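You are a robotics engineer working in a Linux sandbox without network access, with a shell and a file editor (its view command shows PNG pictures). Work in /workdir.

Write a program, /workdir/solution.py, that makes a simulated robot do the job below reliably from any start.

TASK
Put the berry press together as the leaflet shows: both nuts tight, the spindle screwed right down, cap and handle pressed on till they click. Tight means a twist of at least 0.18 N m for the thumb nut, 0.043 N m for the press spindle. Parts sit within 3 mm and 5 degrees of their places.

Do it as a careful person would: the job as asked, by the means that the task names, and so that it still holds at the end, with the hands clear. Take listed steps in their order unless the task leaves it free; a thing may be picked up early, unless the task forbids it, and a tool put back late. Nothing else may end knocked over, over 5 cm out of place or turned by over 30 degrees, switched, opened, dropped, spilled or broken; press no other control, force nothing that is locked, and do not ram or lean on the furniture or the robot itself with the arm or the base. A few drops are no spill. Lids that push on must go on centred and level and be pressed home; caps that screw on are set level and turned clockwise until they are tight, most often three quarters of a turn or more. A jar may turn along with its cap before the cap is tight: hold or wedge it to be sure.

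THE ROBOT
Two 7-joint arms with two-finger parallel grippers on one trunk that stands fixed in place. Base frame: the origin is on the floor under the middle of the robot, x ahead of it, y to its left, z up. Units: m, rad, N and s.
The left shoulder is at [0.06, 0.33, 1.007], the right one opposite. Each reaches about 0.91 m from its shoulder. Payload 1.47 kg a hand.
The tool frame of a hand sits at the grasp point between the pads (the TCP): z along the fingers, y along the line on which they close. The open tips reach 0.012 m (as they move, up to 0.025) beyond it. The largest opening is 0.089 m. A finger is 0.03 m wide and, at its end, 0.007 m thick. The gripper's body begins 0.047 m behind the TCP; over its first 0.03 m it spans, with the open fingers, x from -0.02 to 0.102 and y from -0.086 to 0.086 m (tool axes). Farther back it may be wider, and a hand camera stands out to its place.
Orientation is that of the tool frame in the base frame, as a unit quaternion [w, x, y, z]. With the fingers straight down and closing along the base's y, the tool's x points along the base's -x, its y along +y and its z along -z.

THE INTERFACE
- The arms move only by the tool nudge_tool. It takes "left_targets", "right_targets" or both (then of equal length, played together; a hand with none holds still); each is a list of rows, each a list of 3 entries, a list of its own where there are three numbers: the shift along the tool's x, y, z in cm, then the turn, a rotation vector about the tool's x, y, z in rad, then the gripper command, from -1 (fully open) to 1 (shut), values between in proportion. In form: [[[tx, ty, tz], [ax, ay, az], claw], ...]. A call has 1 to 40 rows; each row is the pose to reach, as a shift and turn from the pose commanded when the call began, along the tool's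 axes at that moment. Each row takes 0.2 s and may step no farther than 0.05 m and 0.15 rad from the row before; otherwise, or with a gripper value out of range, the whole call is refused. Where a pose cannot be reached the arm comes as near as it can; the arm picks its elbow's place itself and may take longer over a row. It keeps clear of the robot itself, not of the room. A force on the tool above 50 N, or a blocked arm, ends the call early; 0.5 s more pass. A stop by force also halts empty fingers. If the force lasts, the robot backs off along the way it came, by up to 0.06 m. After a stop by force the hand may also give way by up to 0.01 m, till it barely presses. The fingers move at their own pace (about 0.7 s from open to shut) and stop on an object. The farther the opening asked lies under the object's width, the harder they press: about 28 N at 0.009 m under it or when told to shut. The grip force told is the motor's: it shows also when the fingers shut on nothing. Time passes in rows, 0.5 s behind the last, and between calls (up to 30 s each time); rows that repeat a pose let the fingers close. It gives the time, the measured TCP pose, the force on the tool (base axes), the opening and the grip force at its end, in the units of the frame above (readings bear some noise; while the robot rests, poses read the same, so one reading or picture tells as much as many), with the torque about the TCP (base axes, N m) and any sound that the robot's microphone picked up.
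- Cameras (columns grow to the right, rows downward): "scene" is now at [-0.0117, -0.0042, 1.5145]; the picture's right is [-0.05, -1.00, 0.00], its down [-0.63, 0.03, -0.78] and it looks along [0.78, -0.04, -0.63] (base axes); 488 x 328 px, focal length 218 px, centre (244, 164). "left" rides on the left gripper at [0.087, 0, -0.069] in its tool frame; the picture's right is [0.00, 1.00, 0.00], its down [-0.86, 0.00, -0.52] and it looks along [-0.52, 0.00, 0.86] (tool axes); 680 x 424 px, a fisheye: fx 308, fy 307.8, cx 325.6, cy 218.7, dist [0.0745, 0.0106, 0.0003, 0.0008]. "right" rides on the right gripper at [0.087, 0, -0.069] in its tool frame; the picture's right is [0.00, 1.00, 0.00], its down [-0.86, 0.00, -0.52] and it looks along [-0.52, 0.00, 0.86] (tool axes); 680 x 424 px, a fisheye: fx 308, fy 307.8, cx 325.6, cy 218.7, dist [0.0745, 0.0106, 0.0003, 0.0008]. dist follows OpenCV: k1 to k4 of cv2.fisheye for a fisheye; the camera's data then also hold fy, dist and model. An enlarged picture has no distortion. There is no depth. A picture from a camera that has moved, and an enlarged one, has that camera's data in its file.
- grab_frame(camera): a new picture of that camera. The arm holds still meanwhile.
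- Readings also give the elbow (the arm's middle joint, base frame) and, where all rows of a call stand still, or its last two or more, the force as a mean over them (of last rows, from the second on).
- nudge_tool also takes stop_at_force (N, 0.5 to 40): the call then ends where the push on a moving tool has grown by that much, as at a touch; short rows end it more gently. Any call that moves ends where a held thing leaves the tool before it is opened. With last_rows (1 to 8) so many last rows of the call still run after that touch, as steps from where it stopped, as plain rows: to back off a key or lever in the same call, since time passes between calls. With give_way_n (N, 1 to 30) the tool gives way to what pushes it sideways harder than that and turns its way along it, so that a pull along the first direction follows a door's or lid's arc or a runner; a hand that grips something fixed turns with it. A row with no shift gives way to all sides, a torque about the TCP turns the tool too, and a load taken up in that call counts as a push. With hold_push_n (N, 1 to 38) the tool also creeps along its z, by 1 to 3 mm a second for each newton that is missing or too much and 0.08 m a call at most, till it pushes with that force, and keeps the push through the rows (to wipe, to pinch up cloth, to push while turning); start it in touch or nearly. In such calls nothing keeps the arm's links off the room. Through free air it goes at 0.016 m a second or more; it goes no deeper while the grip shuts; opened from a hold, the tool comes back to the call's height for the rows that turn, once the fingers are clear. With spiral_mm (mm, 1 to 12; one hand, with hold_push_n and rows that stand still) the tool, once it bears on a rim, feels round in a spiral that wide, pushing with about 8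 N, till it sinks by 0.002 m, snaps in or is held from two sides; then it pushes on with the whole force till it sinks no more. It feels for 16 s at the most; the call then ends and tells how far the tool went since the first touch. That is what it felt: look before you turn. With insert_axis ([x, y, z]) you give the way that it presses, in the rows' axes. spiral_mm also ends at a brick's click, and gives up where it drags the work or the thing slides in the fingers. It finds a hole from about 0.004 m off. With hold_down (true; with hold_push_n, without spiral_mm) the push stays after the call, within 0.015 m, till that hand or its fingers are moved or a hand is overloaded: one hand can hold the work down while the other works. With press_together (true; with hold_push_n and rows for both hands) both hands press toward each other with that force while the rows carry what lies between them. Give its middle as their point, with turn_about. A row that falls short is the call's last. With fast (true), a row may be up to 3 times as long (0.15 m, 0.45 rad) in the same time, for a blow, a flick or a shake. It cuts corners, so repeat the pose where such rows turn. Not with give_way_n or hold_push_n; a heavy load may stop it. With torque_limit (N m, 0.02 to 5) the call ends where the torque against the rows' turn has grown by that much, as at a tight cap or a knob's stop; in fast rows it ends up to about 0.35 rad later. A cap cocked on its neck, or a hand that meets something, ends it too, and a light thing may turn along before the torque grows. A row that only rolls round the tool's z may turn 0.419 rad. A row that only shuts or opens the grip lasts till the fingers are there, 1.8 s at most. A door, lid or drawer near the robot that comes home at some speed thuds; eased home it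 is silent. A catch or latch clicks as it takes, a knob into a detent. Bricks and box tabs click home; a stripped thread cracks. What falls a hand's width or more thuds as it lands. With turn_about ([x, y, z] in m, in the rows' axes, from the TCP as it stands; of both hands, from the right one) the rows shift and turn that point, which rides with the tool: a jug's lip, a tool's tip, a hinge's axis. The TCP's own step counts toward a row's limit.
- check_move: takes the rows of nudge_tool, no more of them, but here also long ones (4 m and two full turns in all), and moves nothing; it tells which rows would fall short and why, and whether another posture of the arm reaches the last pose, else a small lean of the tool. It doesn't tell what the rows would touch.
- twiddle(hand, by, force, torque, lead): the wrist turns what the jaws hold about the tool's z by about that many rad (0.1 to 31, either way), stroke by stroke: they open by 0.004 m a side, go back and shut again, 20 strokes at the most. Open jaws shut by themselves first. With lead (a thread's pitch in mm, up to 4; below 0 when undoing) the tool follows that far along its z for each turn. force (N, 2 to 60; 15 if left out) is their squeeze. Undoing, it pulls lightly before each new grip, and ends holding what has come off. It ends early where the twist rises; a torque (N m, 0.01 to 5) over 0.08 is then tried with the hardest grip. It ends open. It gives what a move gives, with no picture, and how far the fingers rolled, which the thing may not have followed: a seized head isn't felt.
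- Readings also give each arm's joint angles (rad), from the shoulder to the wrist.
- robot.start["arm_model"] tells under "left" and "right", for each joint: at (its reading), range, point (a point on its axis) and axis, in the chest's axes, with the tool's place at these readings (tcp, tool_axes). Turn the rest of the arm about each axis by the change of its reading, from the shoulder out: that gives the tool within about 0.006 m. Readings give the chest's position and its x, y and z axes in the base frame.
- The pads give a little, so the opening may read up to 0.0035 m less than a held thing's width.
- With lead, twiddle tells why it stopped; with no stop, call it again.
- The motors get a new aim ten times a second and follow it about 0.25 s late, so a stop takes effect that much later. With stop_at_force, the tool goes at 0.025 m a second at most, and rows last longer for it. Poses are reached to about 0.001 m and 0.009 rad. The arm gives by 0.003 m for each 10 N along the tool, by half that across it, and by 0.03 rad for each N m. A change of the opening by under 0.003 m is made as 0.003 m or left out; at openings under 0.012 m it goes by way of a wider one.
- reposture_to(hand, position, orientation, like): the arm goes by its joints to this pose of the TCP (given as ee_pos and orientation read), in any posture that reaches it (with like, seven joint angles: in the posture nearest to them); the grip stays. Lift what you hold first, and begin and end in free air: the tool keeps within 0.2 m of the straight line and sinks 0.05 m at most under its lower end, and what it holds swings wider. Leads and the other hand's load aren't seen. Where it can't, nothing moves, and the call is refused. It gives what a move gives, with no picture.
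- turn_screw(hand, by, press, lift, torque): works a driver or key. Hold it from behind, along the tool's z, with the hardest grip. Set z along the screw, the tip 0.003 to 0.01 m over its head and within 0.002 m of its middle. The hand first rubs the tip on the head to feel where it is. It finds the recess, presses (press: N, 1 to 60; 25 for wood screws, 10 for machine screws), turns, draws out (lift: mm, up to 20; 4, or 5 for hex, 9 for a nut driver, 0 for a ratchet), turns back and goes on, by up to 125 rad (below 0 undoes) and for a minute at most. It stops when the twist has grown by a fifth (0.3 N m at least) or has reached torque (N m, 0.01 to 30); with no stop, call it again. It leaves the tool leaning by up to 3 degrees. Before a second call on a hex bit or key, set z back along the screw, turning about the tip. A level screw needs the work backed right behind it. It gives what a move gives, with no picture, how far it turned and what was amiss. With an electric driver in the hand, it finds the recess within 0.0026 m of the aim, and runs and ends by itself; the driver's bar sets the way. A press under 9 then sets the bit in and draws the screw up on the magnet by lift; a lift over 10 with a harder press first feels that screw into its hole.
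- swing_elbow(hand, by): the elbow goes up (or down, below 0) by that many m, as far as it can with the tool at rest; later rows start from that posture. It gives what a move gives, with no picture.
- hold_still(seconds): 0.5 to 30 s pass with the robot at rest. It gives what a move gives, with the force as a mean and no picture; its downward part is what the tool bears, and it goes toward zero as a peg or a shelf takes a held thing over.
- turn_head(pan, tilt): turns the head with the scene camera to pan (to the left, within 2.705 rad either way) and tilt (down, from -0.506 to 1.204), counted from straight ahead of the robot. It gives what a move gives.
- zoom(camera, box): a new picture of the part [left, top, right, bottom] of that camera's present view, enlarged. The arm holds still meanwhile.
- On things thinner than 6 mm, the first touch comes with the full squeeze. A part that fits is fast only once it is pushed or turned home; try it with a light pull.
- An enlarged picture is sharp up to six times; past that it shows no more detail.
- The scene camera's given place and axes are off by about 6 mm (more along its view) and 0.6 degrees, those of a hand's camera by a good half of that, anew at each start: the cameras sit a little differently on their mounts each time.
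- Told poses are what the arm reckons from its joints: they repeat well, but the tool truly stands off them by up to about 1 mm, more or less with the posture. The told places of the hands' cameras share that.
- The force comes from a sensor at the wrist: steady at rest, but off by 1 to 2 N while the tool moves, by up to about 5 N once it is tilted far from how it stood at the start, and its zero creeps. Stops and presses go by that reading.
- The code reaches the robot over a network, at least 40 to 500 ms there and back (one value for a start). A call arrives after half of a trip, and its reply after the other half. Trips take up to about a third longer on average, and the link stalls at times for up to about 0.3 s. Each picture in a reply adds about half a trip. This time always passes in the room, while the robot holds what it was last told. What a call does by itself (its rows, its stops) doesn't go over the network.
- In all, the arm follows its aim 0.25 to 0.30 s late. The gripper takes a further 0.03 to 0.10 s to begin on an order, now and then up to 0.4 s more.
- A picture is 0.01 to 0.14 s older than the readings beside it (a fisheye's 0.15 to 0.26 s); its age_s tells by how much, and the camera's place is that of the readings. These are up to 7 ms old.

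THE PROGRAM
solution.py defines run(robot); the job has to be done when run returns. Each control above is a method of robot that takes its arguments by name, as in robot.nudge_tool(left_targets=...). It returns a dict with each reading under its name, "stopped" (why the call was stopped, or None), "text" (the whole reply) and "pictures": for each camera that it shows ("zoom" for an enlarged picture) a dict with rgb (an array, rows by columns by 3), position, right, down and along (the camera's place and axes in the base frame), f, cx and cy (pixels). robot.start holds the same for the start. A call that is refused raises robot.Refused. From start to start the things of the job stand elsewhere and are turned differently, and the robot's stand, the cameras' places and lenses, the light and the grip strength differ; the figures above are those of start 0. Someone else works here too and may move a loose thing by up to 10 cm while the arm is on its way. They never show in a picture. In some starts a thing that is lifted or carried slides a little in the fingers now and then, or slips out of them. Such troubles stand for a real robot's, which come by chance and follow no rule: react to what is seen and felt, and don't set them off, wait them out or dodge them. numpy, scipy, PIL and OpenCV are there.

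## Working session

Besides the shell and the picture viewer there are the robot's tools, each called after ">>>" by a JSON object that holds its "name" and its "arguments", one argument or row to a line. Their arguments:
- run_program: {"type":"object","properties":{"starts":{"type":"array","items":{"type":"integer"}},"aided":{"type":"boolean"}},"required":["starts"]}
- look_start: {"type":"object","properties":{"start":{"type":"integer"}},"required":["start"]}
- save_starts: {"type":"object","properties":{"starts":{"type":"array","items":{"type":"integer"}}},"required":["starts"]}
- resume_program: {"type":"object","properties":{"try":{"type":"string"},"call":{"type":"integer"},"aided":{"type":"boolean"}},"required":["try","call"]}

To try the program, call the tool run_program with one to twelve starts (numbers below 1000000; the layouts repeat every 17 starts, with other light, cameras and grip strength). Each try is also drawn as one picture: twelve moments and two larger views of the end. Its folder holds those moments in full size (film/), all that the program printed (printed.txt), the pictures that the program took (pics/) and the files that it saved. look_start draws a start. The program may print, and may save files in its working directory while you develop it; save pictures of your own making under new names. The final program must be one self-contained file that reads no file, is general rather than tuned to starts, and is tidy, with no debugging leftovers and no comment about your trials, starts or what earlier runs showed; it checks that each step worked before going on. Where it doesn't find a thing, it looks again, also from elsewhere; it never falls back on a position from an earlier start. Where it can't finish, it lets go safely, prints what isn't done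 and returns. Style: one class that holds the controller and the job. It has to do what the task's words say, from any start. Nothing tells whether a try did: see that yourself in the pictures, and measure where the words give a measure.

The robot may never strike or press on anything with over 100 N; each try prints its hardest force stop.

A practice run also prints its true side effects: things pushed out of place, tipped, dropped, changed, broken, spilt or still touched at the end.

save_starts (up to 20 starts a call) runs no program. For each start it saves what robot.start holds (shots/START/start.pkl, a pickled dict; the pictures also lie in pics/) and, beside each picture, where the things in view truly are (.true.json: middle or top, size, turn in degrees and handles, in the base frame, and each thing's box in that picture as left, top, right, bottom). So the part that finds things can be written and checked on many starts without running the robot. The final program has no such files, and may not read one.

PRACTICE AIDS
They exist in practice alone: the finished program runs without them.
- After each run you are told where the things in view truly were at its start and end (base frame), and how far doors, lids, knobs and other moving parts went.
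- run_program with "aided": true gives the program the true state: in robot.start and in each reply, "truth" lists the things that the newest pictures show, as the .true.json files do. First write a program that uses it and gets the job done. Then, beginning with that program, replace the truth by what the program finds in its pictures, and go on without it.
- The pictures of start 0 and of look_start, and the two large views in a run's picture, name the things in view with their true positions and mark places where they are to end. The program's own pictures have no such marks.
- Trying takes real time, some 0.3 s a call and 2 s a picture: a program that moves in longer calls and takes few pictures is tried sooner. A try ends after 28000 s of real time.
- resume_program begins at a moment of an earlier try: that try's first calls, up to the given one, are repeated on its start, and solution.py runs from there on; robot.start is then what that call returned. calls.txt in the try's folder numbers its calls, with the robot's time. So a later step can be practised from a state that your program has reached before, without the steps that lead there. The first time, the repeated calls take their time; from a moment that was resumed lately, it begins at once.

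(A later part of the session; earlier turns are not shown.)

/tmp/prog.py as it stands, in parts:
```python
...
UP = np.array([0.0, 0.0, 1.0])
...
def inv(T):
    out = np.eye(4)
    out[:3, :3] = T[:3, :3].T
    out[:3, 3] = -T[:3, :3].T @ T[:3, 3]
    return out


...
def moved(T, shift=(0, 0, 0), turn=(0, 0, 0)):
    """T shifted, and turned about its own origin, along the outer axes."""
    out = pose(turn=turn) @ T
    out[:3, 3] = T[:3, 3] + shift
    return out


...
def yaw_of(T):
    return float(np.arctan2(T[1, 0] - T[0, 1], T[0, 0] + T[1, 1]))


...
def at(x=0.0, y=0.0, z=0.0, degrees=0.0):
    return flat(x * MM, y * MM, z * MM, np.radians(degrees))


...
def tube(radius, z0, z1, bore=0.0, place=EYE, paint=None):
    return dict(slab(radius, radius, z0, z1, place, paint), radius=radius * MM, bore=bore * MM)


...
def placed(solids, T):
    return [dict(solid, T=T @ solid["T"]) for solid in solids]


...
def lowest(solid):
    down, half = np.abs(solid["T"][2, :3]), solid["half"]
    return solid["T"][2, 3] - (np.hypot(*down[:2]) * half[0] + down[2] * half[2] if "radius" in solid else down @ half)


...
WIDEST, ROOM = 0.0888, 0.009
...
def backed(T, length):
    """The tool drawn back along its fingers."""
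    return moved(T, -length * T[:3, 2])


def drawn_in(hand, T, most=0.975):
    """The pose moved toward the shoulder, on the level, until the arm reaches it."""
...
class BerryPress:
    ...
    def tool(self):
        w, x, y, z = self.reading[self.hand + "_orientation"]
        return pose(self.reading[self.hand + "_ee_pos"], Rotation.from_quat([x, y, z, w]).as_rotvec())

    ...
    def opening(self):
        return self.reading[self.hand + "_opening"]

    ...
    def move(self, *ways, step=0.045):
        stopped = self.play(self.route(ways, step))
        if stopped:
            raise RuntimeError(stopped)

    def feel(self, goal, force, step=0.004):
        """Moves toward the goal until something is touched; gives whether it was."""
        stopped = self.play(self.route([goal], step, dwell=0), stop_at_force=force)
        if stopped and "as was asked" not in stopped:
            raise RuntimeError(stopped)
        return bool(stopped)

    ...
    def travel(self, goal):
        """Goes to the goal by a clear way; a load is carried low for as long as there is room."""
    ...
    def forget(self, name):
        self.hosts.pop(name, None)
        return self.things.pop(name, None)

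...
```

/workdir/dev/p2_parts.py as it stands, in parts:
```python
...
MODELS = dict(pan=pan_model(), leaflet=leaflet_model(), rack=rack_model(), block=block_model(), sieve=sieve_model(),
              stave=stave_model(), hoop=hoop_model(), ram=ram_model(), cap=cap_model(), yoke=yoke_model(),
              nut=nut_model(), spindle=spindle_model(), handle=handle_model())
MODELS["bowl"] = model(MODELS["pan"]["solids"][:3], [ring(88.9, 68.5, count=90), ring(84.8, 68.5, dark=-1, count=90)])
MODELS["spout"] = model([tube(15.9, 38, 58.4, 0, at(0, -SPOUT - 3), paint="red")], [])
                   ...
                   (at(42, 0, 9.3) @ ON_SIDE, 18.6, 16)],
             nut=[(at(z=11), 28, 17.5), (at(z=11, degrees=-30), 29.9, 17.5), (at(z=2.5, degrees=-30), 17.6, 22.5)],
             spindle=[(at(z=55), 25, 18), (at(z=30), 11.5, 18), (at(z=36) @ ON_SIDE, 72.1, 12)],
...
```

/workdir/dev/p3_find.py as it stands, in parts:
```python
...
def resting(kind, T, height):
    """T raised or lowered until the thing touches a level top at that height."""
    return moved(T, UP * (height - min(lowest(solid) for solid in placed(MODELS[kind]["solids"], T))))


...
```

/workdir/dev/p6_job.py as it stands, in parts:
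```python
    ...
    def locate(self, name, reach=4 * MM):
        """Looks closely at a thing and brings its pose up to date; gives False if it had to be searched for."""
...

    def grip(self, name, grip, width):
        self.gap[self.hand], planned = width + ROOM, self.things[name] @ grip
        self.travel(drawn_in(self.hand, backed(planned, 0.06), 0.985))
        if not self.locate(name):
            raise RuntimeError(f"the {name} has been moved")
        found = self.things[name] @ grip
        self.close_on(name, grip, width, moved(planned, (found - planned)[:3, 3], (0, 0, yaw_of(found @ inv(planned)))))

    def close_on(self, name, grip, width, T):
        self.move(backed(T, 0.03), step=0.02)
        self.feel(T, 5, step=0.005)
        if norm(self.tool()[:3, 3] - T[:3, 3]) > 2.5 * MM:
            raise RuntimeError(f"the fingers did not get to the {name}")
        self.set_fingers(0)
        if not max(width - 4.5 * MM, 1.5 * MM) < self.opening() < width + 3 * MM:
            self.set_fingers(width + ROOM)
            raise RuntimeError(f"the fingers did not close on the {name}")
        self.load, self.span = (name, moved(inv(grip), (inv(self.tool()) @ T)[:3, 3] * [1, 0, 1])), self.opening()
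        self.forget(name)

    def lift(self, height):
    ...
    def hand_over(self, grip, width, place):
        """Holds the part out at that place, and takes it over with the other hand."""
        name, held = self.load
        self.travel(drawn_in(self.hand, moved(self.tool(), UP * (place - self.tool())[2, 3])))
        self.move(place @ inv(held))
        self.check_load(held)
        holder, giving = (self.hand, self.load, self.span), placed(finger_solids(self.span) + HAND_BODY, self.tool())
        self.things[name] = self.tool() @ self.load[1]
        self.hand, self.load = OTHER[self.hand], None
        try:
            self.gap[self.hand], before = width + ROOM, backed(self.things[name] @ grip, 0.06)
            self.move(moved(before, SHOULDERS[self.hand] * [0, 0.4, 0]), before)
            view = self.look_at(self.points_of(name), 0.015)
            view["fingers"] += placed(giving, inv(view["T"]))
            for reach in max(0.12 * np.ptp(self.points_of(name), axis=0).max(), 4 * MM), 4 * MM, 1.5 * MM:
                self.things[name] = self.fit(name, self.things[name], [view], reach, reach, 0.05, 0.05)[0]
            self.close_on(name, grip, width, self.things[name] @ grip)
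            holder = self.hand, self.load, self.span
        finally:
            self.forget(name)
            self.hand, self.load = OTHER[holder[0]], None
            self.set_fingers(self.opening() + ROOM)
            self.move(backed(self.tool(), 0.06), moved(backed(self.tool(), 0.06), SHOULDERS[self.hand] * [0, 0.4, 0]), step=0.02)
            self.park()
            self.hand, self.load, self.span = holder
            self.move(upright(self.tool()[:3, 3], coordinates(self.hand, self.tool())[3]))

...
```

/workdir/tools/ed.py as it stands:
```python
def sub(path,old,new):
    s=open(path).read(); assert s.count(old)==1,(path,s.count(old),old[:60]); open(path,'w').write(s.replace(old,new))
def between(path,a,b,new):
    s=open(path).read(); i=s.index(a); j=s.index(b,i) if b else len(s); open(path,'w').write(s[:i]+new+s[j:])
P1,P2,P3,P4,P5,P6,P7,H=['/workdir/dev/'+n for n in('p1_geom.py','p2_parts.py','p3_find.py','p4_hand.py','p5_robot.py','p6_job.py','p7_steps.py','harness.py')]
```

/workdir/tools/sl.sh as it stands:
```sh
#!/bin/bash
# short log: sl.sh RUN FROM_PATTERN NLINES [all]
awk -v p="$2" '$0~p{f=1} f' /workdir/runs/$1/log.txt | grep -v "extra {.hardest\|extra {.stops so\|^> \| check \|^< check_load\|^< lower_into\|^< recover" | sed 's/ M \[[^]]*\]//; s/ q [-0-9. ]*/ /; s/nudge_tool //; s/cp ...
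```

```bash
cd /workdir && for r in 021_start47 021_start36 021_start37 024_start64; do grep -A4 "< locate cpu .* True nut" runs/$r/log.txt | grep " n=2 " | sed 's/.* op \([0-9.]*\) .*/\1/' | tr '\n' ' '; echo; done; tools/sl.sh 021_start47 "===== screw the nut 1" 32 all
```

```text
30.0 30.0 30.0 
29.9 29.9 29.9 
29.9 29.9 29.9 
30.0 
===== screw the nut 1 on
  #290 t=538 right n=18  pos [542.3, -326.0, 828.7] F [0.5, 0.6, -0.7] op 36.8 
  #291 picture 70 right f=1708
    locate nut 1 0.74
< locate True nut 1 [543.7 -326.5 739.3 yaw -151.8 tilt 0.0] d [0.15 -0.36 -0.04 | 0.00 0.00 1.11]
  #292 t=539 right n=3  pos [543.4, -327.2, 797.5] F [0.4, 0.5, -0.7] op 36.8 
  #293 t=541 right n=6 {'sf': 5} pos [543.8, -325.9, 768.4] F [1.0, 0.5, -0.8] op 36.8 
  #294 t=542 right n=2  pos [544.3, -326.6, 768.6] F [0.5, 0.2, -0.1] op 30.0 
< take  held [-0.49 -0.00 29.27 | -0.00 -180.00 -0.00]
  #295 t=545 right n=9 {'sf': 18} pos [543.9, -326.1, 808.7] F [0.5, 0.6, -0.9] op 30.0 
  #296 t=549 right n=16  pos [588.4, -53.4, 1007.2] F [0.5, 0.6, -1.0] op 30.0 
  #297 picture 71 right f=1220
    load 0 [-0.21 -0.03 -0.34 | -0.00 -0.03 -0.00] 0.48
    load 0.08 [-0.11 -0.03 -0.45 | -0.00 0.03 -0.01] 0.48
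    load 0.08 [0.23 -0.01 9.19 | -0.02 -0.17 -0.02] 0.33
    load 0.08 [0.10 -0.01 9.39 | -0.01 -0.05 -0.01] 0.33
  #298 picture 72 right f=482
    locate pan 0.85
< locate True pan [574.9 45.6 738.8 yaw -81.6 tilt 0.2] d [0.54 -0.32 0.10 | -0.03 -0.16 0.13]
  #299 t=551 right n=4  pos [589.5, -53.2, 997.2] F [0.9, 0.3, -0.8] op 30.0 
  #300 t=553 right n=10 {'sf': 4} pos [589.2, -53.1, 985.9] F [0.9, 1.0, -1.0] op 30.0 STOP row 7 (right hand): asked
OFF nut 1 True [-0.39 -0.21 -1.37 | 0.02 0.06 0.18]
  #301 t=616 twiddle right n=0 {'by': 25, 'lead': 1.25, 'force': 15, 'torque': 0.27} pos [588.8, -53.5, 983.0] F [0.5, 0.9, -0.9] op 44.8 
     extra {'fingers rolled': 18.85, 'strokes': 7}
  #302 t=677 twiddle right n=0 {'by': 25, 'lead': 1.25, 'force': 15, 'torque': 0.27} pos [589.3, -53.7, 979.5] F [0.7, 0.9, -0.7] op 44.8 
     extra {'fingers rolled': 15.533, 'strokes': 6}
  #303 t=712 twiddle right n=0 {'by': 25, 'lead': 1.25, 'force': 15, 'torque': 0.27} pos [589.2, -53.8, 978.0] F [0.4, 0.9, -0.8] op 45.2 STOP the twist at the wrist rose to the torque asked
     extra {'fingers rolled': 3.718, 'strokes': 4}
  #304 t=714 right n=4  pos [589.5, -54.1, 1028.3] F [0.5, 0.9, -0.6] op 45.2 
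  #305 picture 73 right f=1704
CONFIRM nut 1 [-0.32 -0.05 -1.05 | 0.03 -0.04 -13.34] 0.71
  #306 t=716 right n=7  pos [589.2, -53.9, 1010.5] F [0.3, 0.9, -1.0] op 0.0 
```

```bash
cd /workdir && cat > /tmp/p2.py <<'EOF'
from ed import *
sub(P2,'''nut=[(at(z=11), 28, 17.5), (at(z=11, degrees=-30), 29.9, 17.5),''','''nut=[(at(z=11), 30, 17.5), (at(z=11, degrees=-30), 30, 17.5),''')
sub(P2,'''MODELS["bowl"] =''','''MODELS["nut"]["bulk"] = [tube(15, 6, 17), tube(9, 0, 6)]
MODELS["bowl"] =''')
sub(P3,'''    return moved(T, UP * (height - min(lowest(solid) for solid in placed(MODELS[kind]["solids"], T))))''','''    solids = MODELS[kind].get("bulk", MODELS[kind]["solids"])
    return moved(T, UP * (height - min(lowest(solid) for solid in placed(solids, T))))''')
between(P6,'    def grip(self, name, grip, width):','        self.move(backed(T, 0.03), step=0.02)\n        self.feel(T, 5, step=0.005)','''    def grip(self, name, grip, width):
        self.gap[self.hand], before = width + ROOM, self.things[name]
        self.travel(drawn_in(self.hand, backed(before @ grip, 0.06), 0.985))
        if not self.locate(name):
            raise RuntimeError(f"the {name} has been moved")
        now = self.things[name]
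        self.close_on(name, width, moved(before, (now - before)[:3, 3], UP * yaw_of(now @ inv(before))) @ grip)

    def close_on(self, name, width, T):
''')
sub(P6,'''        self.load, self.span = (name, moved(inv(grip), (inv(self.tool()) @ T)[:3, 3] * [1, 0, 1])), self.opening()
        self.forget(name)
''','''        self.load = name, moved(inv(T) @ self.forget(name), (inv(self.tool()) @ T)[:3, 3] * [1, 0, 1])
        self.span = self.opening()
''')
sub(P6,"self.close_on(name, grip, width, self.things[name] @ grip)","self.close_on(name, width, self.things[name] @ grip)")
EOF
tools/py /tmp/p2.py; grep -B3 "slipped out" runs/02[0124]*/log.txt | grep "STOP\|left the" | cut -c1-260 | sed 's/ F \[.*op/ op/; s/ q [-0-9. ]*/ /'
```

```text
runs/020_start35/log.txt-  #258 t=532 nudge_tool left n=23  pos [552.4, 336.8, 1088.7] op 0.0 STOP row 12 (left hand): the held thing left the tool
runs/020_start48/log.txt-  #497 t=1267 nudge_tool right n=9 {'stop_at_force': 18} pos [528.3, -152.0, 809.8] op 0.0 STOP row 9 (right hand): the held thing left the tool
runs/020_start63/log.txt-  #54 t=122 nudge_tool right n=17  pos [489.5, -86.7, 937.8] op 0.0 STOP row 11 (right hand): the held thing left the tool
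runs/021_start37/log.txt-  #336 t=913 nudge_tool right n=9 {'stop_at_force': 18} pos [533.8, -147.9, 802.3] op 0.0 STOP row 8 (right hand): the held thing left the tool
runs/021_start47/log.txt-  #55 t=131 nudge_tool right n=9 {'stop_at_force': 18} pos [558.5, -437.2, 831.6] op 0.0 STOP row 9 (right hand): the held thing left the tool
runs/021_start51/log.txt-  #189 t=358 nudge_tool left n=37  pos [580.0, 141.8, 1098.0] op 0.0 STOP row 20 (left hand): the held thing left the tool
runs/024_start65/log.txt-  #277 t=606 nudge_tool right n=9 {'stop_at_force': 18} pos [600.7, -474.9, 805.6] op 15.6 STOP row 9 (right hand): the held thing left the tool
runs/024_start66/log.txt-  #114 t=248 nudge_tool right n=10  pos [568.9, -506.4, 821.7] op 0.0 STOP row 4 (right hand): the held thing left the tool
runs/024_start67/log.txt-  #557 t=1184 nudge_tool left n=12  pos [448.2, 99.3, 986.1] op 0.0 STOP row 5 (left hand): the held thing left the tool
```

```bash
cd /workdir; ls; ls dev tools; wc -l dev/p*.py
```

```text
dev
dev_ctx4
dev_ctx5
pics
runs
shots
solution.py
start0
tools
v
dev:
base0.py
e1.py
e10.py
e11.py
e12.py
e13.py
e2.py
e3.py
e4.py
e5.py
e6.py
e7.py
e8.py
e9.py
harness.py
p1_geom.py
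p2_parts.py
p3_find.py
p4_hand.py
p5_robot.py
p6_job.py
p7_steps.py

tools:
build.py
cal16.py
cal2.py
cal3.py
col.py
col2.py
col3.py
det.py
dims.py
drop.py
dry.py
ds.py
ed.py
h1.py
h2.py
kin0.py
lv.py
mont.py
off.py
ov.py
panm.py
py
sl.sh
t1.py
t2.py
t3.py
t4.py
t5.py
util.py
   266 dev/p1_geom.py
   201 dev/p2_parts.py
   295 dev/p3_find.py
   138 dev/p4_hand.py
   378 dev/p5_robot.py
   554 dev/p6_job.py
   160 dev/p7_steps.py
  1992 total
```

```bash
cd /workdir; cat dev/p6_job.py
```

```text
    def room_at(self, points, *without, avoid=()):
        """How far, seen from above, each point lies from all things and from the table's edge."""
        taken = spatial.cKDTree(np.vstack([self.cloud(*without), *avoid])[:, :2])
        return np.minimum(taken.query(points[..., :2], distance_upper_bound=0.1)[0], self.inside_top(points))

    def touch_table(self):
        """Feels the table's height with the fingertips, at a free spot near the pan."""
        hand, cloud = self.hand, self.cloud()
        spots = np.mgrid[0.3:0.8:0.02, -0.6:0.6:0.02, 0:1].reshape(3, -1).T + UP * self.table
        spots = spots[self.room_at(spots) > 0.045]
        poses = np.array([upright(spot + UP * (fingertip(0) + 0.018), bearing(hand, spot)) for spot in spots])
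        costs = strain(hand, poses, 0, self.table) + np.linalg.norm(spots - self.things["pan"][:3, 3], axis=1)
        for T in poses[np.argsort(costs)[:np.isfinite(costs).sum()]]:
            if self.clearance(hand, T, 0, cloud) > 0.019:
                self.gap[hand] = 0
                self.travel(T)
                if self.feel(moved(T, -UP * 0.035), 2.5, step=0.002):
                    self.table = self.tool()[2, 3] - fingertip(0)
                    self.move(moved(T, UP * 0.02))
                    return
        raise RuntimeError("the table was not felt")

    def calibrate(self, hand):
        """Finds how the camera sits on the hand, from pictures of the pan with the wrist rolled four ways."""
        self.use(hand)
        self.touch_table()
        self.gap[hand], views, pan = WIDEST, [], self.things["pan"]
        above = drawn_in(hand, upright(pan[:3, 3] + UP * 0.28, 0), 0.95)[:3, 3]
        for roll in -2.2, -0.75, 0.75, 2.2:
            self.travel(upright(above, bearing(hand, above) + roll))
            views.append(self.look_at(apply(pan, ring(115, FLOOR)[:, :3]), 0.02))
        pan, mount = flat(*pan[:2, 3], self.table, yaw_of(pan)), self.mount[hand]
        for reach in 9 * MM, 4 * MM, 2 * MM, 1.5 * MM:
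            def poses(x):
                return moved(mount, x[:3], x[3:6]), moved(pan, (*x[6:8], 0), x[8:])

            def seen_as(x, view):
                camera, thing = poses(x)
                return inv(view["tool"] @ camera) @ thing

            x, support = align(MODELS["pan"], views, seen_as, [0.004] * 3 + [0.007] * 3 + [0.01, 0.01, 0.003, 0.003, 0.03],
                               reach, lambda view: view["fingers"])
            mount, pan = poses(x)
        if support < 0.6:
            raise RuntimeError(f"the {hand} camera could not be calibrated")
        self.mount[hand], self.things["pan"] = mount, flat(*pan[:2, 3], self.table, yaw_of(pan))

    def refine(self, views):
        """Fits all things anew to older views, now that the cameras' places are known."""
        for view in views:
            view["T"] = view["tool"] @ self.mount[view["camera"]]
        for name in [name for name in self.things if name != "pan" and name not in self.hosts]:
            shape, T = "full rack" if name == "rack" else name, resting(kind_of(name), self.things[name], self.table)
            for reach in 8 * MM, 3 * MM:
                T, _ = self.fit(shape, T, views, reach, lift=0.5 * MM, without=self.family(name))
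            self.note(name, T)

    # ------------------------------------------------------------ keeping track of things

    def locate(self, name, reach=4 * MM):
        """Looks closely at a thing and brings its pose up to date; gives False if it had to be searched for."""
        kind, known = kind_of(name), self.things[name]
        view = self.look_at(self.points_of(name), reach + 0.008)
        lift = 1.5 * MM if name in ("pan", "yoke", "hoop") else 0.3 * MM
        tilt = 0.04 if name == "spindle" and name in self.hosts else 0.004
        if name != "pan" and name not in self.hosts and norm(resting(kind, known, self.table) - known) < 6 * MM:
            known, tilt = resting(kind, known, self.table), 1e-4
        shifts = [0 * UP] + [heading(k * np.pi / 3) * share * reach for share in (0.6, 1.7) for k in range(6)]
        best = 0.0, None
        for shift, degrees in itertools.product(shifts, (0, 20, -20) if kind == "nut" else (0,)):
            T = self.fit(name, moved(known @ at(degrees=degrees), shift), [view], reach, lift, tilt)[0]
            T, support = self.fit(name, T, [view], 1.5 * MM, lift, tilt)
            best = max(best, (support - 5 * norm(shift), T), key=lambda fit: fit[0])
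            if best[0] > 0.72:
                break
        log('    locate', name, '%.2f' % best[0])
        doubts = self.doubts.pop(name, 0)
        if best[0] > 0.42 - 0.07 * min(doubts, 2):
            self.note(name, best[1])
            return True
        self.lost[name], self.doubts[name] = known[:3, 3], doubts + 1
        self.look_for(name)
        return False

    def circle(self, point, radius):
        """Pictures, from three sides, of all that lies within the radius of a point."""
        self.use(self.hand if self.load else "left" if point[1] > 0 else "right")
        if not self.load:
            self.gap[self.hand] = WIDEST
        views, cloud = [], self.cloud()
        for yaw in bearing(self.hand, point) + np.array([-2.0, 0.0, 2.0]):
            for height in np.arange(0.06 + 1.15 * radius, 0.4, 0.03):
                T = drawn_in(self.hand, upright(point + max(radius - 0.14, 0) * heading(yaw) + UP * height, yaw), 0.95)
                camera = T @ MOUNT
                T = drawn_in(self.hand, moved(T, turn=swing(camera[:3, :3] @ (0, -0.9 * radius, 1), unit(point - camera[:3, 3]))))
                if self.clearance(self.hand, T, WIDEST, cloud, self.carried()) > 0.025:
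                    break
            self.travel(T)
            views.append(self.look_at(point + radius * np.vstack([camera[:3, :2].T, -camera[:3, :2].T])))
        return views

    def look_for(self, name):
        """Searches for a lost thing: where it should be, round about there, and then all over the table."""
        last = self.lost[name][:2]
        spots = sorted(itertools.product((0.5, 0.72), (-0.45, -0.15, 0.15, 0.45)), key=lambda spot: norm(spot - last))
        found = name in self.things and self.find_closely(name)
        for spot in last, *spots:
            if found:
                break
            views = self.circle(np.array([*spot, self.table + 0.03]), 0.22)
            if name == "pan":
                found = self.find_pan(views)
            elif name in ("rack", "block"):
                found = self.spot_stand(name, views)
            else:
                self.forget(name)
                if kind_of(name) in STANDS:
                    self.spot_stand(STANDS[kind_of(name)][0], views)
                found = self.find_part(name, views, 0.01) and self.find_closely(name)
        if not found:
            raise LookupError(f"the {name} was not found")
        del self.lost[name]

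    def find_closely(self, name):
        if kind_of(name) not in SEATS or len(self.family(name)) > 1:
            return False
        points = self.points_of(name)
        middle = points.mean(0)
        return self.find_part(name, self.circle(middle, np.linalg.norm(points - middle, axis=1).max() + 0.02), 0.022)

    def find_part(self, name, views, least):
        """Searches the views for a part that may lie anyhow; gives whether it was found."""
        kind, before, rng = kind_of(name), self.forget(name), np.random.default_rng(int(self.reading["t"]))
        padding = 0.25 * len(views) * (len(MODELS[kind]["edges"]) + len(MODELS[kind]["limbs"]))
        for view in views:
            self.prepare(view)
            top = slab(900, 900, -20, 0, inv(view["T"]) @ flat(0.6, 0, self.table), "table")
            weigh(view, self.covers(view) + [top], paints_of(kind), self.inside_top)

        def shown(T):
            return evidence(kind, views, T[None, :3, :3], T[None, :3, 3], 400)[0]

        def rated(T, bonus=1.0, lift=3 * MM, tilt=0.15, host=None):
            for reach in 4 * MM, 2 * MM:
                T, support = self.fit(name, T, views, reach, lift, tilt, 0.15, padding=padding)
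            sunk = max((resting(kind, T, self.table) - T)[2, 3], 0) / (2 * MM)
            return bonus * support ** 2 * shown(T) / (1 + sunk ** 2), T, host

        def best(count):
            return [T for _, T, _ in sorted(found, key=lambda option: -option[0])[:count]]

        found = [rated(T) for T in hunt(kind, views, rng)[:16] + [before] * (before is not None)]
        for count in 4, 4, 3, 2, 2, 1:
            found += [rated(jolted(kind, T, rng)) for T in best(count) for _ in range(4)]
        free = best(1)[0]
        lying = [turned_about_middle(kind, settled(kind, free, rest, self.table), UP * np.radians(degrees))
                 for rest, period in RESTS[kind] for degrees in range(0, period or 1, 30)]
        found += [rated(T, 1.25, 0.2 * MM, 1e-4) for T in lying if shown(T) > 0.5 * shown(free)]
        for host, seats, _ in [places[kind] for places in (STANDS, SEATS) if kind in places]:
            found += [rated(T, 1.4, 1.5 * MM, 0.02, host) for T in self.vacant(name, host, seats)]
        merit, T, host = max(found, key=lambda option: option[0])
        log('    find part', name, '%.3f' % merit, host, show(T), 'free %.3f' % max(option[0] for option in found[:80]))
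        if merit > least:
            self.things[name] = T
            if host:
                self.hosts[name] = host
        return merit > least

    def check_load(self, held):
        """Looks whether the part still sits in the fingers as it was gripped, and allows for a slide or a swing."""
        name, camera, down = self.load[0], inv(self.mount[self.hand]), -self.tool()[2, :3]
        pivot = at(z=17) @ pose(turn=(0, np.arctan2(down[0], down[2]), 0))
        view = self.look_at(apply(self.tool() @ held, surface(kind_of(name))[:200, :3]), 0.018)
        covers = self.covers(dict(view, load=[]))

        def slid(x):
            return pivot @ pose(x[:3], x[3:]) @ inv(pivot) @ held

        def fitted(slide, swung, freedom, penalty):
            """Only the numbers that have the freedom are taken over; the others take up the grip's small errors."""
            x, spread = np.array([0, 0, slide, 0, swung, 0]), np.maximum(freedom, [0.3 * MM] * 3 + [0.005] * 3)
            for reach in max(1.5 * MM, 1.5 * freedom[2]), 1.5 * MM:
                step, support = align(MODELS[kind_of(name)], [view], lambda step, _: camera @ slid(x + step), spread, reach,
                                      lambda _: covers)
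                x = x + step
            log('    load', penalty, rel(pose(x[:3], x[3:])), '%.2f' % support)
            return support - penalty, slid(x * (np.array(freedom) > 0))

        fits = [fitted(0, 0, [0] * 6, 0)]
        if fits[0][0] < 0.8:
            fits += [fitted(slide * MM, 0, [0, 0, 2 * MM, 0, 0, 0], 0.08) for slide in (3, 6, 10)]
        if max(fit[0] for fit in fits) < 0.45:
            fits += [fitted(slide * MM, swung, [MM, 0, 3 * MM, 0, 0.1, 0], 0.22)
                     for slide in (0, 7) for swung in (-0.4, -0.2, -0.07, 0.07, 0.2, 0.4)]
        self.load = name, max(fits, key=lambda fit: fit[0])[1]

    # ------------------------------------------------------------ taking and setting down

    def reaches(self, hand, ways):
        """Asks the robot whether the hand gets through these poses."""
        self.use(hand)
        try:
            reply = self.call("check_move", **self.rows(self.route(ways, 0.3, 0.7, dwell=0)[:40]))
        except self.robot.Refused:
            return False
        return "short" not in reply["text"]

    def fits_in(self, hand, T, opening, cloud):
        """Whether the open hand has room at T and on its way there."""
        ways = T, backed(T, 0.03), drawn_in(hand, backed(T, 0.06), 0.985)
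        return all(self.clearance(hand, way, opening, cloud) > 2.5 * MM for way in ways)

    def plans(self, name, goals, final, rise):
        """Ways to take a part to one of the goals in one grip, the easiest first."""
        kind, cloud = kind_of(name), self.cloud(name)
        starts, options, found = turned(self.things[name], SYMMETRY[kind]), [], []
        if kind == "stave":
            starts = np.vstack([starts, starts @ at(z=95) @ UPSIDE_DOWN])
        for hand, (grip, width, cost) in itertools.product(SHOULDERS, grips(kind, final)):
            taking = strain(hand, starts @ grip, width + ROOM, self.table)
            if taking.min() < np.inf:
                setting = strain(hand, goals @ grip, width + ROOM, self.table, rise) + np.linspace(0, 0.3, len(goals)) * (not final)
                cost += 0.1 * (hand != self.hand)
                options.append((cost + taking.min() + setting.min(), cost, hand, grip, width, taking, setting))

        def easiest(poses, costs):
            for index in np.argsort(costs)[:min(np.isfinite(costs).sum(), 14)]:
                if self.fits_in(hand, poses[index] @ grip, width + ROOM, cloud):
                    return poses[index], costs[index]
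            return None, np.inf

        for least, cost, hand, grip, width, taking, setting in sorted(options, key=lambda option: option[0])[:400]:
            found.sort(key=lambda plan: plan[0])
            while found and found[0][0] <= least:
                yield found.pop(0)[1:]
            if least < np.inf:
                start, taken = easiest(starts, taking)
                goal, set_down = easiest(goals, setting) if start is not None else (None, np.inf)
                if goal is not None:
                    found.append((cost + taken + set_down, hand, start, grip, width, goal))
        yield from (plan[1:] for plan in sorted(found, key=lambda plan: plan[0]))

    def take(self, name, goals, final, depth=0.0):
        """Grips a part in a way that suits one of the goals; gives that goal, or None if no grip does."""
        for hand, start, grip, width, goal in itertools.islice(self.plans(name, goals, final, depth + 0.02), 12):
            over = [drawn_in(hand, moved(T @ grip, UP * 0.1)) for T in (start, goal)]
            if self.reaches(hand, [over[0], start @ grip, *over, moved(goal @ grip, UP * (depth + 0.005)), goal @ grip]):
                self.things[name] = start
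                self.grip(name, grip, width)
                return goal
        return None

    def grip(self, name, grip, width):
        self.gap[self.hand], before = width + ROOM, self.things[name]
        self.travel(drawn_in(self.hand, backed(before @ grip, 0.06), 0.985))
        if not self.locate(name):
            raise RuntimeError(f"the {name} has been moved")
        now = self.things[name]
        self.close_on(name, width, moved(before, (now - before)[:3, 3], UP * yaw_of(now @ inv(before))) @ grip)

    def close_on(self, name, width, T):
        self.move(backed(T, 0.03), step=0.02)
        self.feel(T, 5, step=0.005)
        if norm(self.tool()[:3, 3] - T[:3, 3]) > 2.5 * MM:
            raise RuntimeError(f"the fingers did not get to the {name}")
< truncated lines 267-304 >
...(0))[:2, 3]) > 3 * MM:
                break
            if seated(4) or seated(8):
                return
            if attempt:
                self.play([self.tool()] * 3, hold_push_n=7, spiral_mm=2 + attempt, insert_axis=(-self.tool()[2, :3]).tolist())
                if seated(5):
                    return
            self.lift((tool_for(depth + 0.015) - self.tool())[2, 3])
        raise RuntimeError(f"the {name} did not go into its place")

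    def deliver(self, goal, host, depth):
        """Sets the part in the hand down at the goal, on the table or in a host; one that may roll is looked at again."""
        name, held = self.load
        if host:
            self.lower_into(host, inv(self.things[host]) @ goal, depth)
        else:
            self.travel(moved(goal @ inv(held), UP * 0.03))
            self.check_load(held)
            self.move(moved(goal @ inv(self.load[1]), UP * 0.01), step=0.01)
            self.feel(moved(goal @ inv(self.load[1]), -UP * 0.012), 3, step=0.002)
        self.let_go(host)
        self.things[name] = moved(goal, (self.things[name] - goal)[:3, 3] * [1, 1, 0])
        if self.tool()[2, 2] > -0.9:
            self.park()
        if abs(goal[2, 2]) < 0.99:
            self.lost[name] = goal[:3, 3]
            self.look_for(name)

    def places_for(self, name, rest, period, avoid=()):
        """Poses in which the part can lie on the table that way with room around it, and that room."""
        rest = resting(kind_of(name), moved(rest, -rest[:3, 3]), self.table)
        turns = [flat(yaw=yaw) @ rest for yaw in np.radians(range(0, period or 1, 30))]
        spots = np.mgrid[0.3:0.8:0.025, -0.55:0.55:0.025, 0:1].reshape(3, -1).T
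        points = np.array([apply(T, surface(kind_of(name))[:50, :3]) for T in turns])
        rooms = self.room_at(points[:, None] + spots[:, None], name, avoid=avoid).min(-1)
        return [(moved(turns[turn], spots[spot]), min(rooms[turn, spot], 0.06)) for turn, spot in np.argwhere(rooms > 0.02)]

    def carry(self, name, places, host=None, depth=0.0):
        """Carries a part to one of the places, in whatever grip; gives whether there was one."""
        goals = [goal for T in places for goal in alike(kind_of(name), T)]
        goal = self.take(name, np.array(goals), False, depth) if goals else None
        if goal is not None:
            self.lift(0.04)
            self.deliver(goal, host, depth)
        return goal is not None

    def handiest(self, name, places, goals, final):
        """Those of the places (pairs of pose and room) from which one grip takes the part to a goal, the best first."""
        kind = kind_of(name)
        places = [(T, room) for T, room in places
                  if all(norm((T - other)[:3, 3]) + 0.05 * norm((T - other)[:3, 2]) > 0.04 for other in self.awkward)]
        if not places or not len(goals):
            return []
        poses, costs = np.array([alike(kind, T) for T, _ in places]), np.inf
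        goals = np.vstack([alike(kind, T) for T in goals])
        for hand, (grip, width, cost) in itertools.product(SHOULDERS, grips(kind, final)):
            cost += strain(hand, goals @ grip, width + ROOM, self.table, 0.02).min()
            if cost < np.inf:
                costs = np.minimum(costs, cost + strain(hand, poses.reshape(-1, 4, 4) @ grip, width + ROOM, self.table))
        costs = np.broadcast_to(costs, poses[..., 0, 0].size).reshape(len(places), -1).min(1) - [10 * room for _, room in places]
        return [places[index][0] for index in np.argsort(costs)[:min(np.isfinite(costs).sum(), 150)]]

    def stage(self, name, goals):
        """Moves a part one step nearer to where a hand can take it in a grip that suits the goals.

        Best is a hole that holds it upright, then upright on the table; else it is laid so that it can be stood up."""
        kind, onward = kind_of(name), []
        self.awkward.append(self.things[name])
        for host, seats, depth in dict(stave=[STANDS["stave"]], spindle=[SEATS["spindle"], STANDS["spindle"]]).get(kind, []):
            places = self.handiest(name, [(T, 0) for T in self.vacant(name, host, seats)], goals, True)
            if self.carry(name, places, host, depth * MM):
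                return
            onward += places
        for rest, period in sorted(RESTS[kind], key=lambda rest: -rest[0][2, 2]):
            final = rest[2, 2] > 0.99
            places = self.handiest(name, self.places_for(name, rest, period), goals if final else onward, final)
            if self.carry(name, places):
                return
            onward += places[::10]
        propped = self.things[name][2, 3] > resting(kind, self.things[name], self.table)[2, 3] + 2 * MM
        if not (self.turn_over(name) or propped and self.move_aside(name, []) or self.make_room(name)):
            raise RuntimeError(f"no grip was found on the {name}")

    def turn_over(self, name):
        """Sets a part upright by passing it from hand to hand; gives whether there was a way."""
        kind, tried = kind_of(name), []
        raised = turned(moved(self.things[name], UP * 0.03), SYMMETRY[kind])
        for hand, start, grip, width, _ in self.plans(name, raised, False, 0.02):
            if any(norm(grip - other) < 0.004 for giver, other in tried if giver == hand):
                continue
            tried.append((hand, grip))
            found = meeting(kind, hand, grip, width, self.table)
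            over = drawn_in(hand, moved(start @ grip, UP * 0.1))
            if found and self.reaches(hand, [over, start @ grip, drawn_in(hand, moved(over, UP * 0.28)), found[2] @ grip]):
                self.things[name] = start
                self.grip(name, grip, width)
                self.lift(0.04)
                self.hand_over(*found)
                self.put_away()
                return True
        return False

    def hand_over(self, grip, width, place):
        """Holds the part out at that place, and takes it over with the other hand."""
        name, held = self.load
        self.travel(drawn_in(self.hand, moved(self.tool(), UP * (place - self.tool())[2, 3])))
        self.move(place @ inv(held))
        self.check_load(held)
        holder, giving = (self.hand, self.load, self.span), placed(finger_solids(self.span) + HAND_BODY, self.tool())
        self.things[name] = self.tool() @ self.load[1]
        self.hand, self.load = OTHER[self.hand], None
        try:
            self.gap[self.hand], before = width + ROOM, backed(self.things[name] @ grip, 0.06)
            self.move(moved(before, SHOULDERS[self.hand] * [0, 0.4, 0]), before)
            view = self.look_at(self.points_of(name), 0.015)
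            view["fingers"] += placed(giving, inv(view["T"]))
            for reach in max(0.12 * np.ptp(self.points_of(name), axis=0).max(), 4 * MM), 4 * MM, 1.5 * MM:
                self.things[name] = self.fit(name, self.things[name], [view], reach, reach, 0.05, 0.05)[0]
            self.close_on(name, width, self.things[name] @ grip)
            holder = self.hand, self.load, self.span
        finally:
            self.forget(name)
            self.hand, self.load = OTHER[holder[0]], None
            self.set_fingers(self.opening() + ROOM)
            self.move(backed(self.tool(), 0.06), moved(backed(self.tool(), 0.06), SHOULDERS[self.hand] * [0, 0.4, 0]), step=0.02)
            self.park()
            self.hand, self.load, self.span = holder
            self.move(upright(self.tool()[:3, 3], coordinates(self.hand, self.tool())[3]))

    def make_room(self, name):
        """Moves away the nearest thing that may keep the hands from a part; gives whether there was one."""
        points = self.points_of(name)
        surround = [points + 0.05 * heading(angle) for angle in np.radians(range(0, 360, 60))]
        gaps = {other: distance(points, placed(MODELS[kind_of(other)]["solids"], T)).min() for other, T in self.things.items()
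                if other != name and kind_of(other) in SEATS and len(self.family(other)) == 1
                and (not self.in_place(other) or other in STAVES and not self.in_place("hoop"))}
        for other in sorted([other for other in gaps if gaps[other] < 0.06], key=gaps.get):
            host, seats, depth = STANDS.get(kind_of(other), (None, [], 0))
            free = [T for T in self.vacant(other, host, seats) if np.linalg.norm(points - T[:3, 3], axis=1).min() > 0.07]
            if self.carry(other, free, host, depth * MM) or self.move_aside(other, surround):
                return True
        return False

    def move_aside(self, name, avoid):
        """Carries a part to a free place near by, away from the points to avoid; gives whether there was one."""
        rest, period = max(RESTS[kind_of(name)], key=lambda rest: rest[0][2, :3] @ self.things[name][2, :3])
        places = self.places_for(name, rest, period, avoid)
        places.sort(key=lambda place: norm((place[0] - self.things[name])[:3, 3]) - 8 * place[1])
        return self.carry(name, [T for T, _ in places[:40]])

    def put_away(self):
        """Sets the part in the hand down again, in its stand or on a free part of the table."""
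        (name, held), cloud = self.load, self.cloud()
        host, seats, depth = STANDS.get(kind_of(name), (None, [], 0))
        options = [(0.0, T, host, depth * MM) for T in self.vacant(name, host, seats)]
        for number, (rest, period) in enumerate(RESTS[kind_of(name)]):
            options += [(1 + number - 10 * room + norm((T - self.tool())[:2, 3]), T, None, 0)
                        for T, room in self.places_for(name, rest, period)]
        options = sorted(options, key=lambda option: option[0])
        for _, T, host, depth in options:
            goals = turned(T, SYMMETRY[kind_of(name)] or 30)
            costs = strain(self.hand, goals @ inv(held), self.span + ROOM, self.table)
            if costs.min() < np.inf and self.fits_in(self.hand, goals[costs.argmin()] @ inv(held), self.span + ROOM, cloud):
                return self.deliver(goals[costs.argmin()], host, depth)
        raise RuntimeError(f"there is no room to set the {name} down")

    # ------------------------------------------------------------ bringing the pan within reach

    def shortfall(self, pan):
        """By how much the arms are too short for the work on a pan that stands there."""
        def lack(hand, place):
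            return max(stretch(hand, upright((pan @ place)[:3, 3], 0)) - 0.965, 0) * (UPPER_ARM + FOREARM)

        staves = max(lack("left", at(degrees=45 * k) @ at(SLOT, 0, 215)) for k in range(8))
        nuts = sum(min(lack(hand, at(side * POST, 0, 260)) for hand in SHOULDERS) for side in (1, -1))
        return staves + nuts + lack("right", at(z=305))

    def wall_grips(self):
        """For each way that the pan can be pulled, a hand and its pose with the fingers astride a slot's outer wall."""
        pan, cloud, found = self.things["pan"], self.cloud(), []
        cloud = cloud[cloud[:, 2] > pan[2, 3] + 0.08]
        for slot in SLOTS:
            poses = turned(pan @ slot @ at(7.4, 0, 3, 90), 180) @ DOWN @ at(z=-25)
            options = [(cost, hand, T) for hand in SHOULDERS for cost, T in zip(strain(hand, poses, ROOM, self.table), poses)]
            for cost, hand, T in sorted(options, key=lambda option: option[0]):
                if cost < np.inf and self.clearance(hand, T, ROOM, cloud) > 3 * MM:
                    found.append((yaw_of(pan @ slot), cost, hand, T))
                    break
        return found

    def best_pull(self):
        """The straight pull that does most good: the hand, its grip, the shift, and the loose parts in the way."""
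        pan, best = self.things["pan"], None
        trees = {name: spatial.cKDTree(apply(T, surface(kind_of(name))[:, :3])[:, :2]) for name, T in self.things.items()
                 if name != "pan" and name not in self.hosts}
        body, feet = self.points_of("pan")[:, :2], apply(pan, ring(110, 0, count=12)[:, :3])
        body = np.vstack([body, apply(pan, ring(116, 0, count=8, arc=(-22.5, 337.5))[:, :3])[:, :2]])
        rims, now = self.wall_grips(), {name: tree.query(body)[0].min() for name, tree in trees.items()}

        for way in np.radians(range(0, 360, 6)):
            near = [(abs(wrap(way - rim[0])) * 2 + 0.3 * rim[1], *rim[2:]) for rim in rims if abs(wrap(way - rim[0])) < 0.4]
            blocking = set()
            for length in np.arange(0.01, 0.25, 0.01) if near else ():
                effort, hand, grip = min(near, key=lambda rim: rim[0])
                shift = heading(way) * length
                ahead = np.vstack([body, apply(grip, [(x, y, 0) for x in (-0.015, 0.015) for y in (-0.014, 0.014)])[:, :2]])
                rooms = {name: tree.query(ahead + shift[:2])[0].min() for name, tree in trees.items()}
                blocking |= {name for name in rooms if rooms[name] < min(0.018, now[name] - MM)}
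                if blocking & {"rack", "block", "leaflet"} or self.inside_top(feet + shift).min() < 0.02:
                    break
                crowding = sum(max(0.045 - rooms[name], 0) for name in rooms if name not in blocking)
                cost = 60 * self.shortfall(moved(pan, shift)) + 0.3 * effort + length + 0.4 * len(blocking) + 8 * crowding
                if cost < (best[0] if best else 60 * self.shortfall(pan)):
                    best = cost, hand, grip, shift, set(blocking)
        return best and best[1:]

    def pull_pan(self, hand, grip, shift):
        self.use(hand)
        self.gap[hand], grip = 0.008, inv(self.things["pan"]) @ grip
        self.travel(drawn_in(hand, backed(self.things["pan"] @ grip, 0.07)))
        if not self.locate("pan"):
            raise RuntimeError("the pan has been moved")
        T = self.things["pan"] @ grip
        self.move(backed(T, 0.025), step=0.02)
        self.feel(T, 5)
        self.set_fingers(0)
        start, self.lost["pan"] = self.tool(), self.things["pan"][:3, 3]
        self.move(moved(start, unit(shift) * 0.01), step=0.004)
        give = moved(start, unit(shift) * 0.01)[:3, 3] - self.tool()[:3, 3]
        try:
            self.move(moved(start, unit(shift) * 0.01), moved(start, shift), step=0.006)
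        finally:
            self.move(moved(self.tool(), -give), step=0.004)
            self.note("pan", moved(self.things["pan"], (self.tool() - start)[:3, 3] * [1, 1, 0]))
            self.set_fingers(0.008)
            self.move(backed(self.tool(), 0.07), step=0.02)
        del self.lost["pan"]
        self.locate("pan", 8 * MM)

    def bring_pan_near(self):
        for _ in range(3):
            pull = self.best_pull()
            if not pull:
                return
            hand, grip, shift, blocking = pull
            way = [self.points_of("pan") + share * shift for share in (0.5, 1, 1.3)]
            for name in blocking:
                if not self.move_aside(name, way):
                    raise RuntimeError(f"the {name} could not be moved out of the pan's way")
            self.pull_pan(hand, grip, shift)
```

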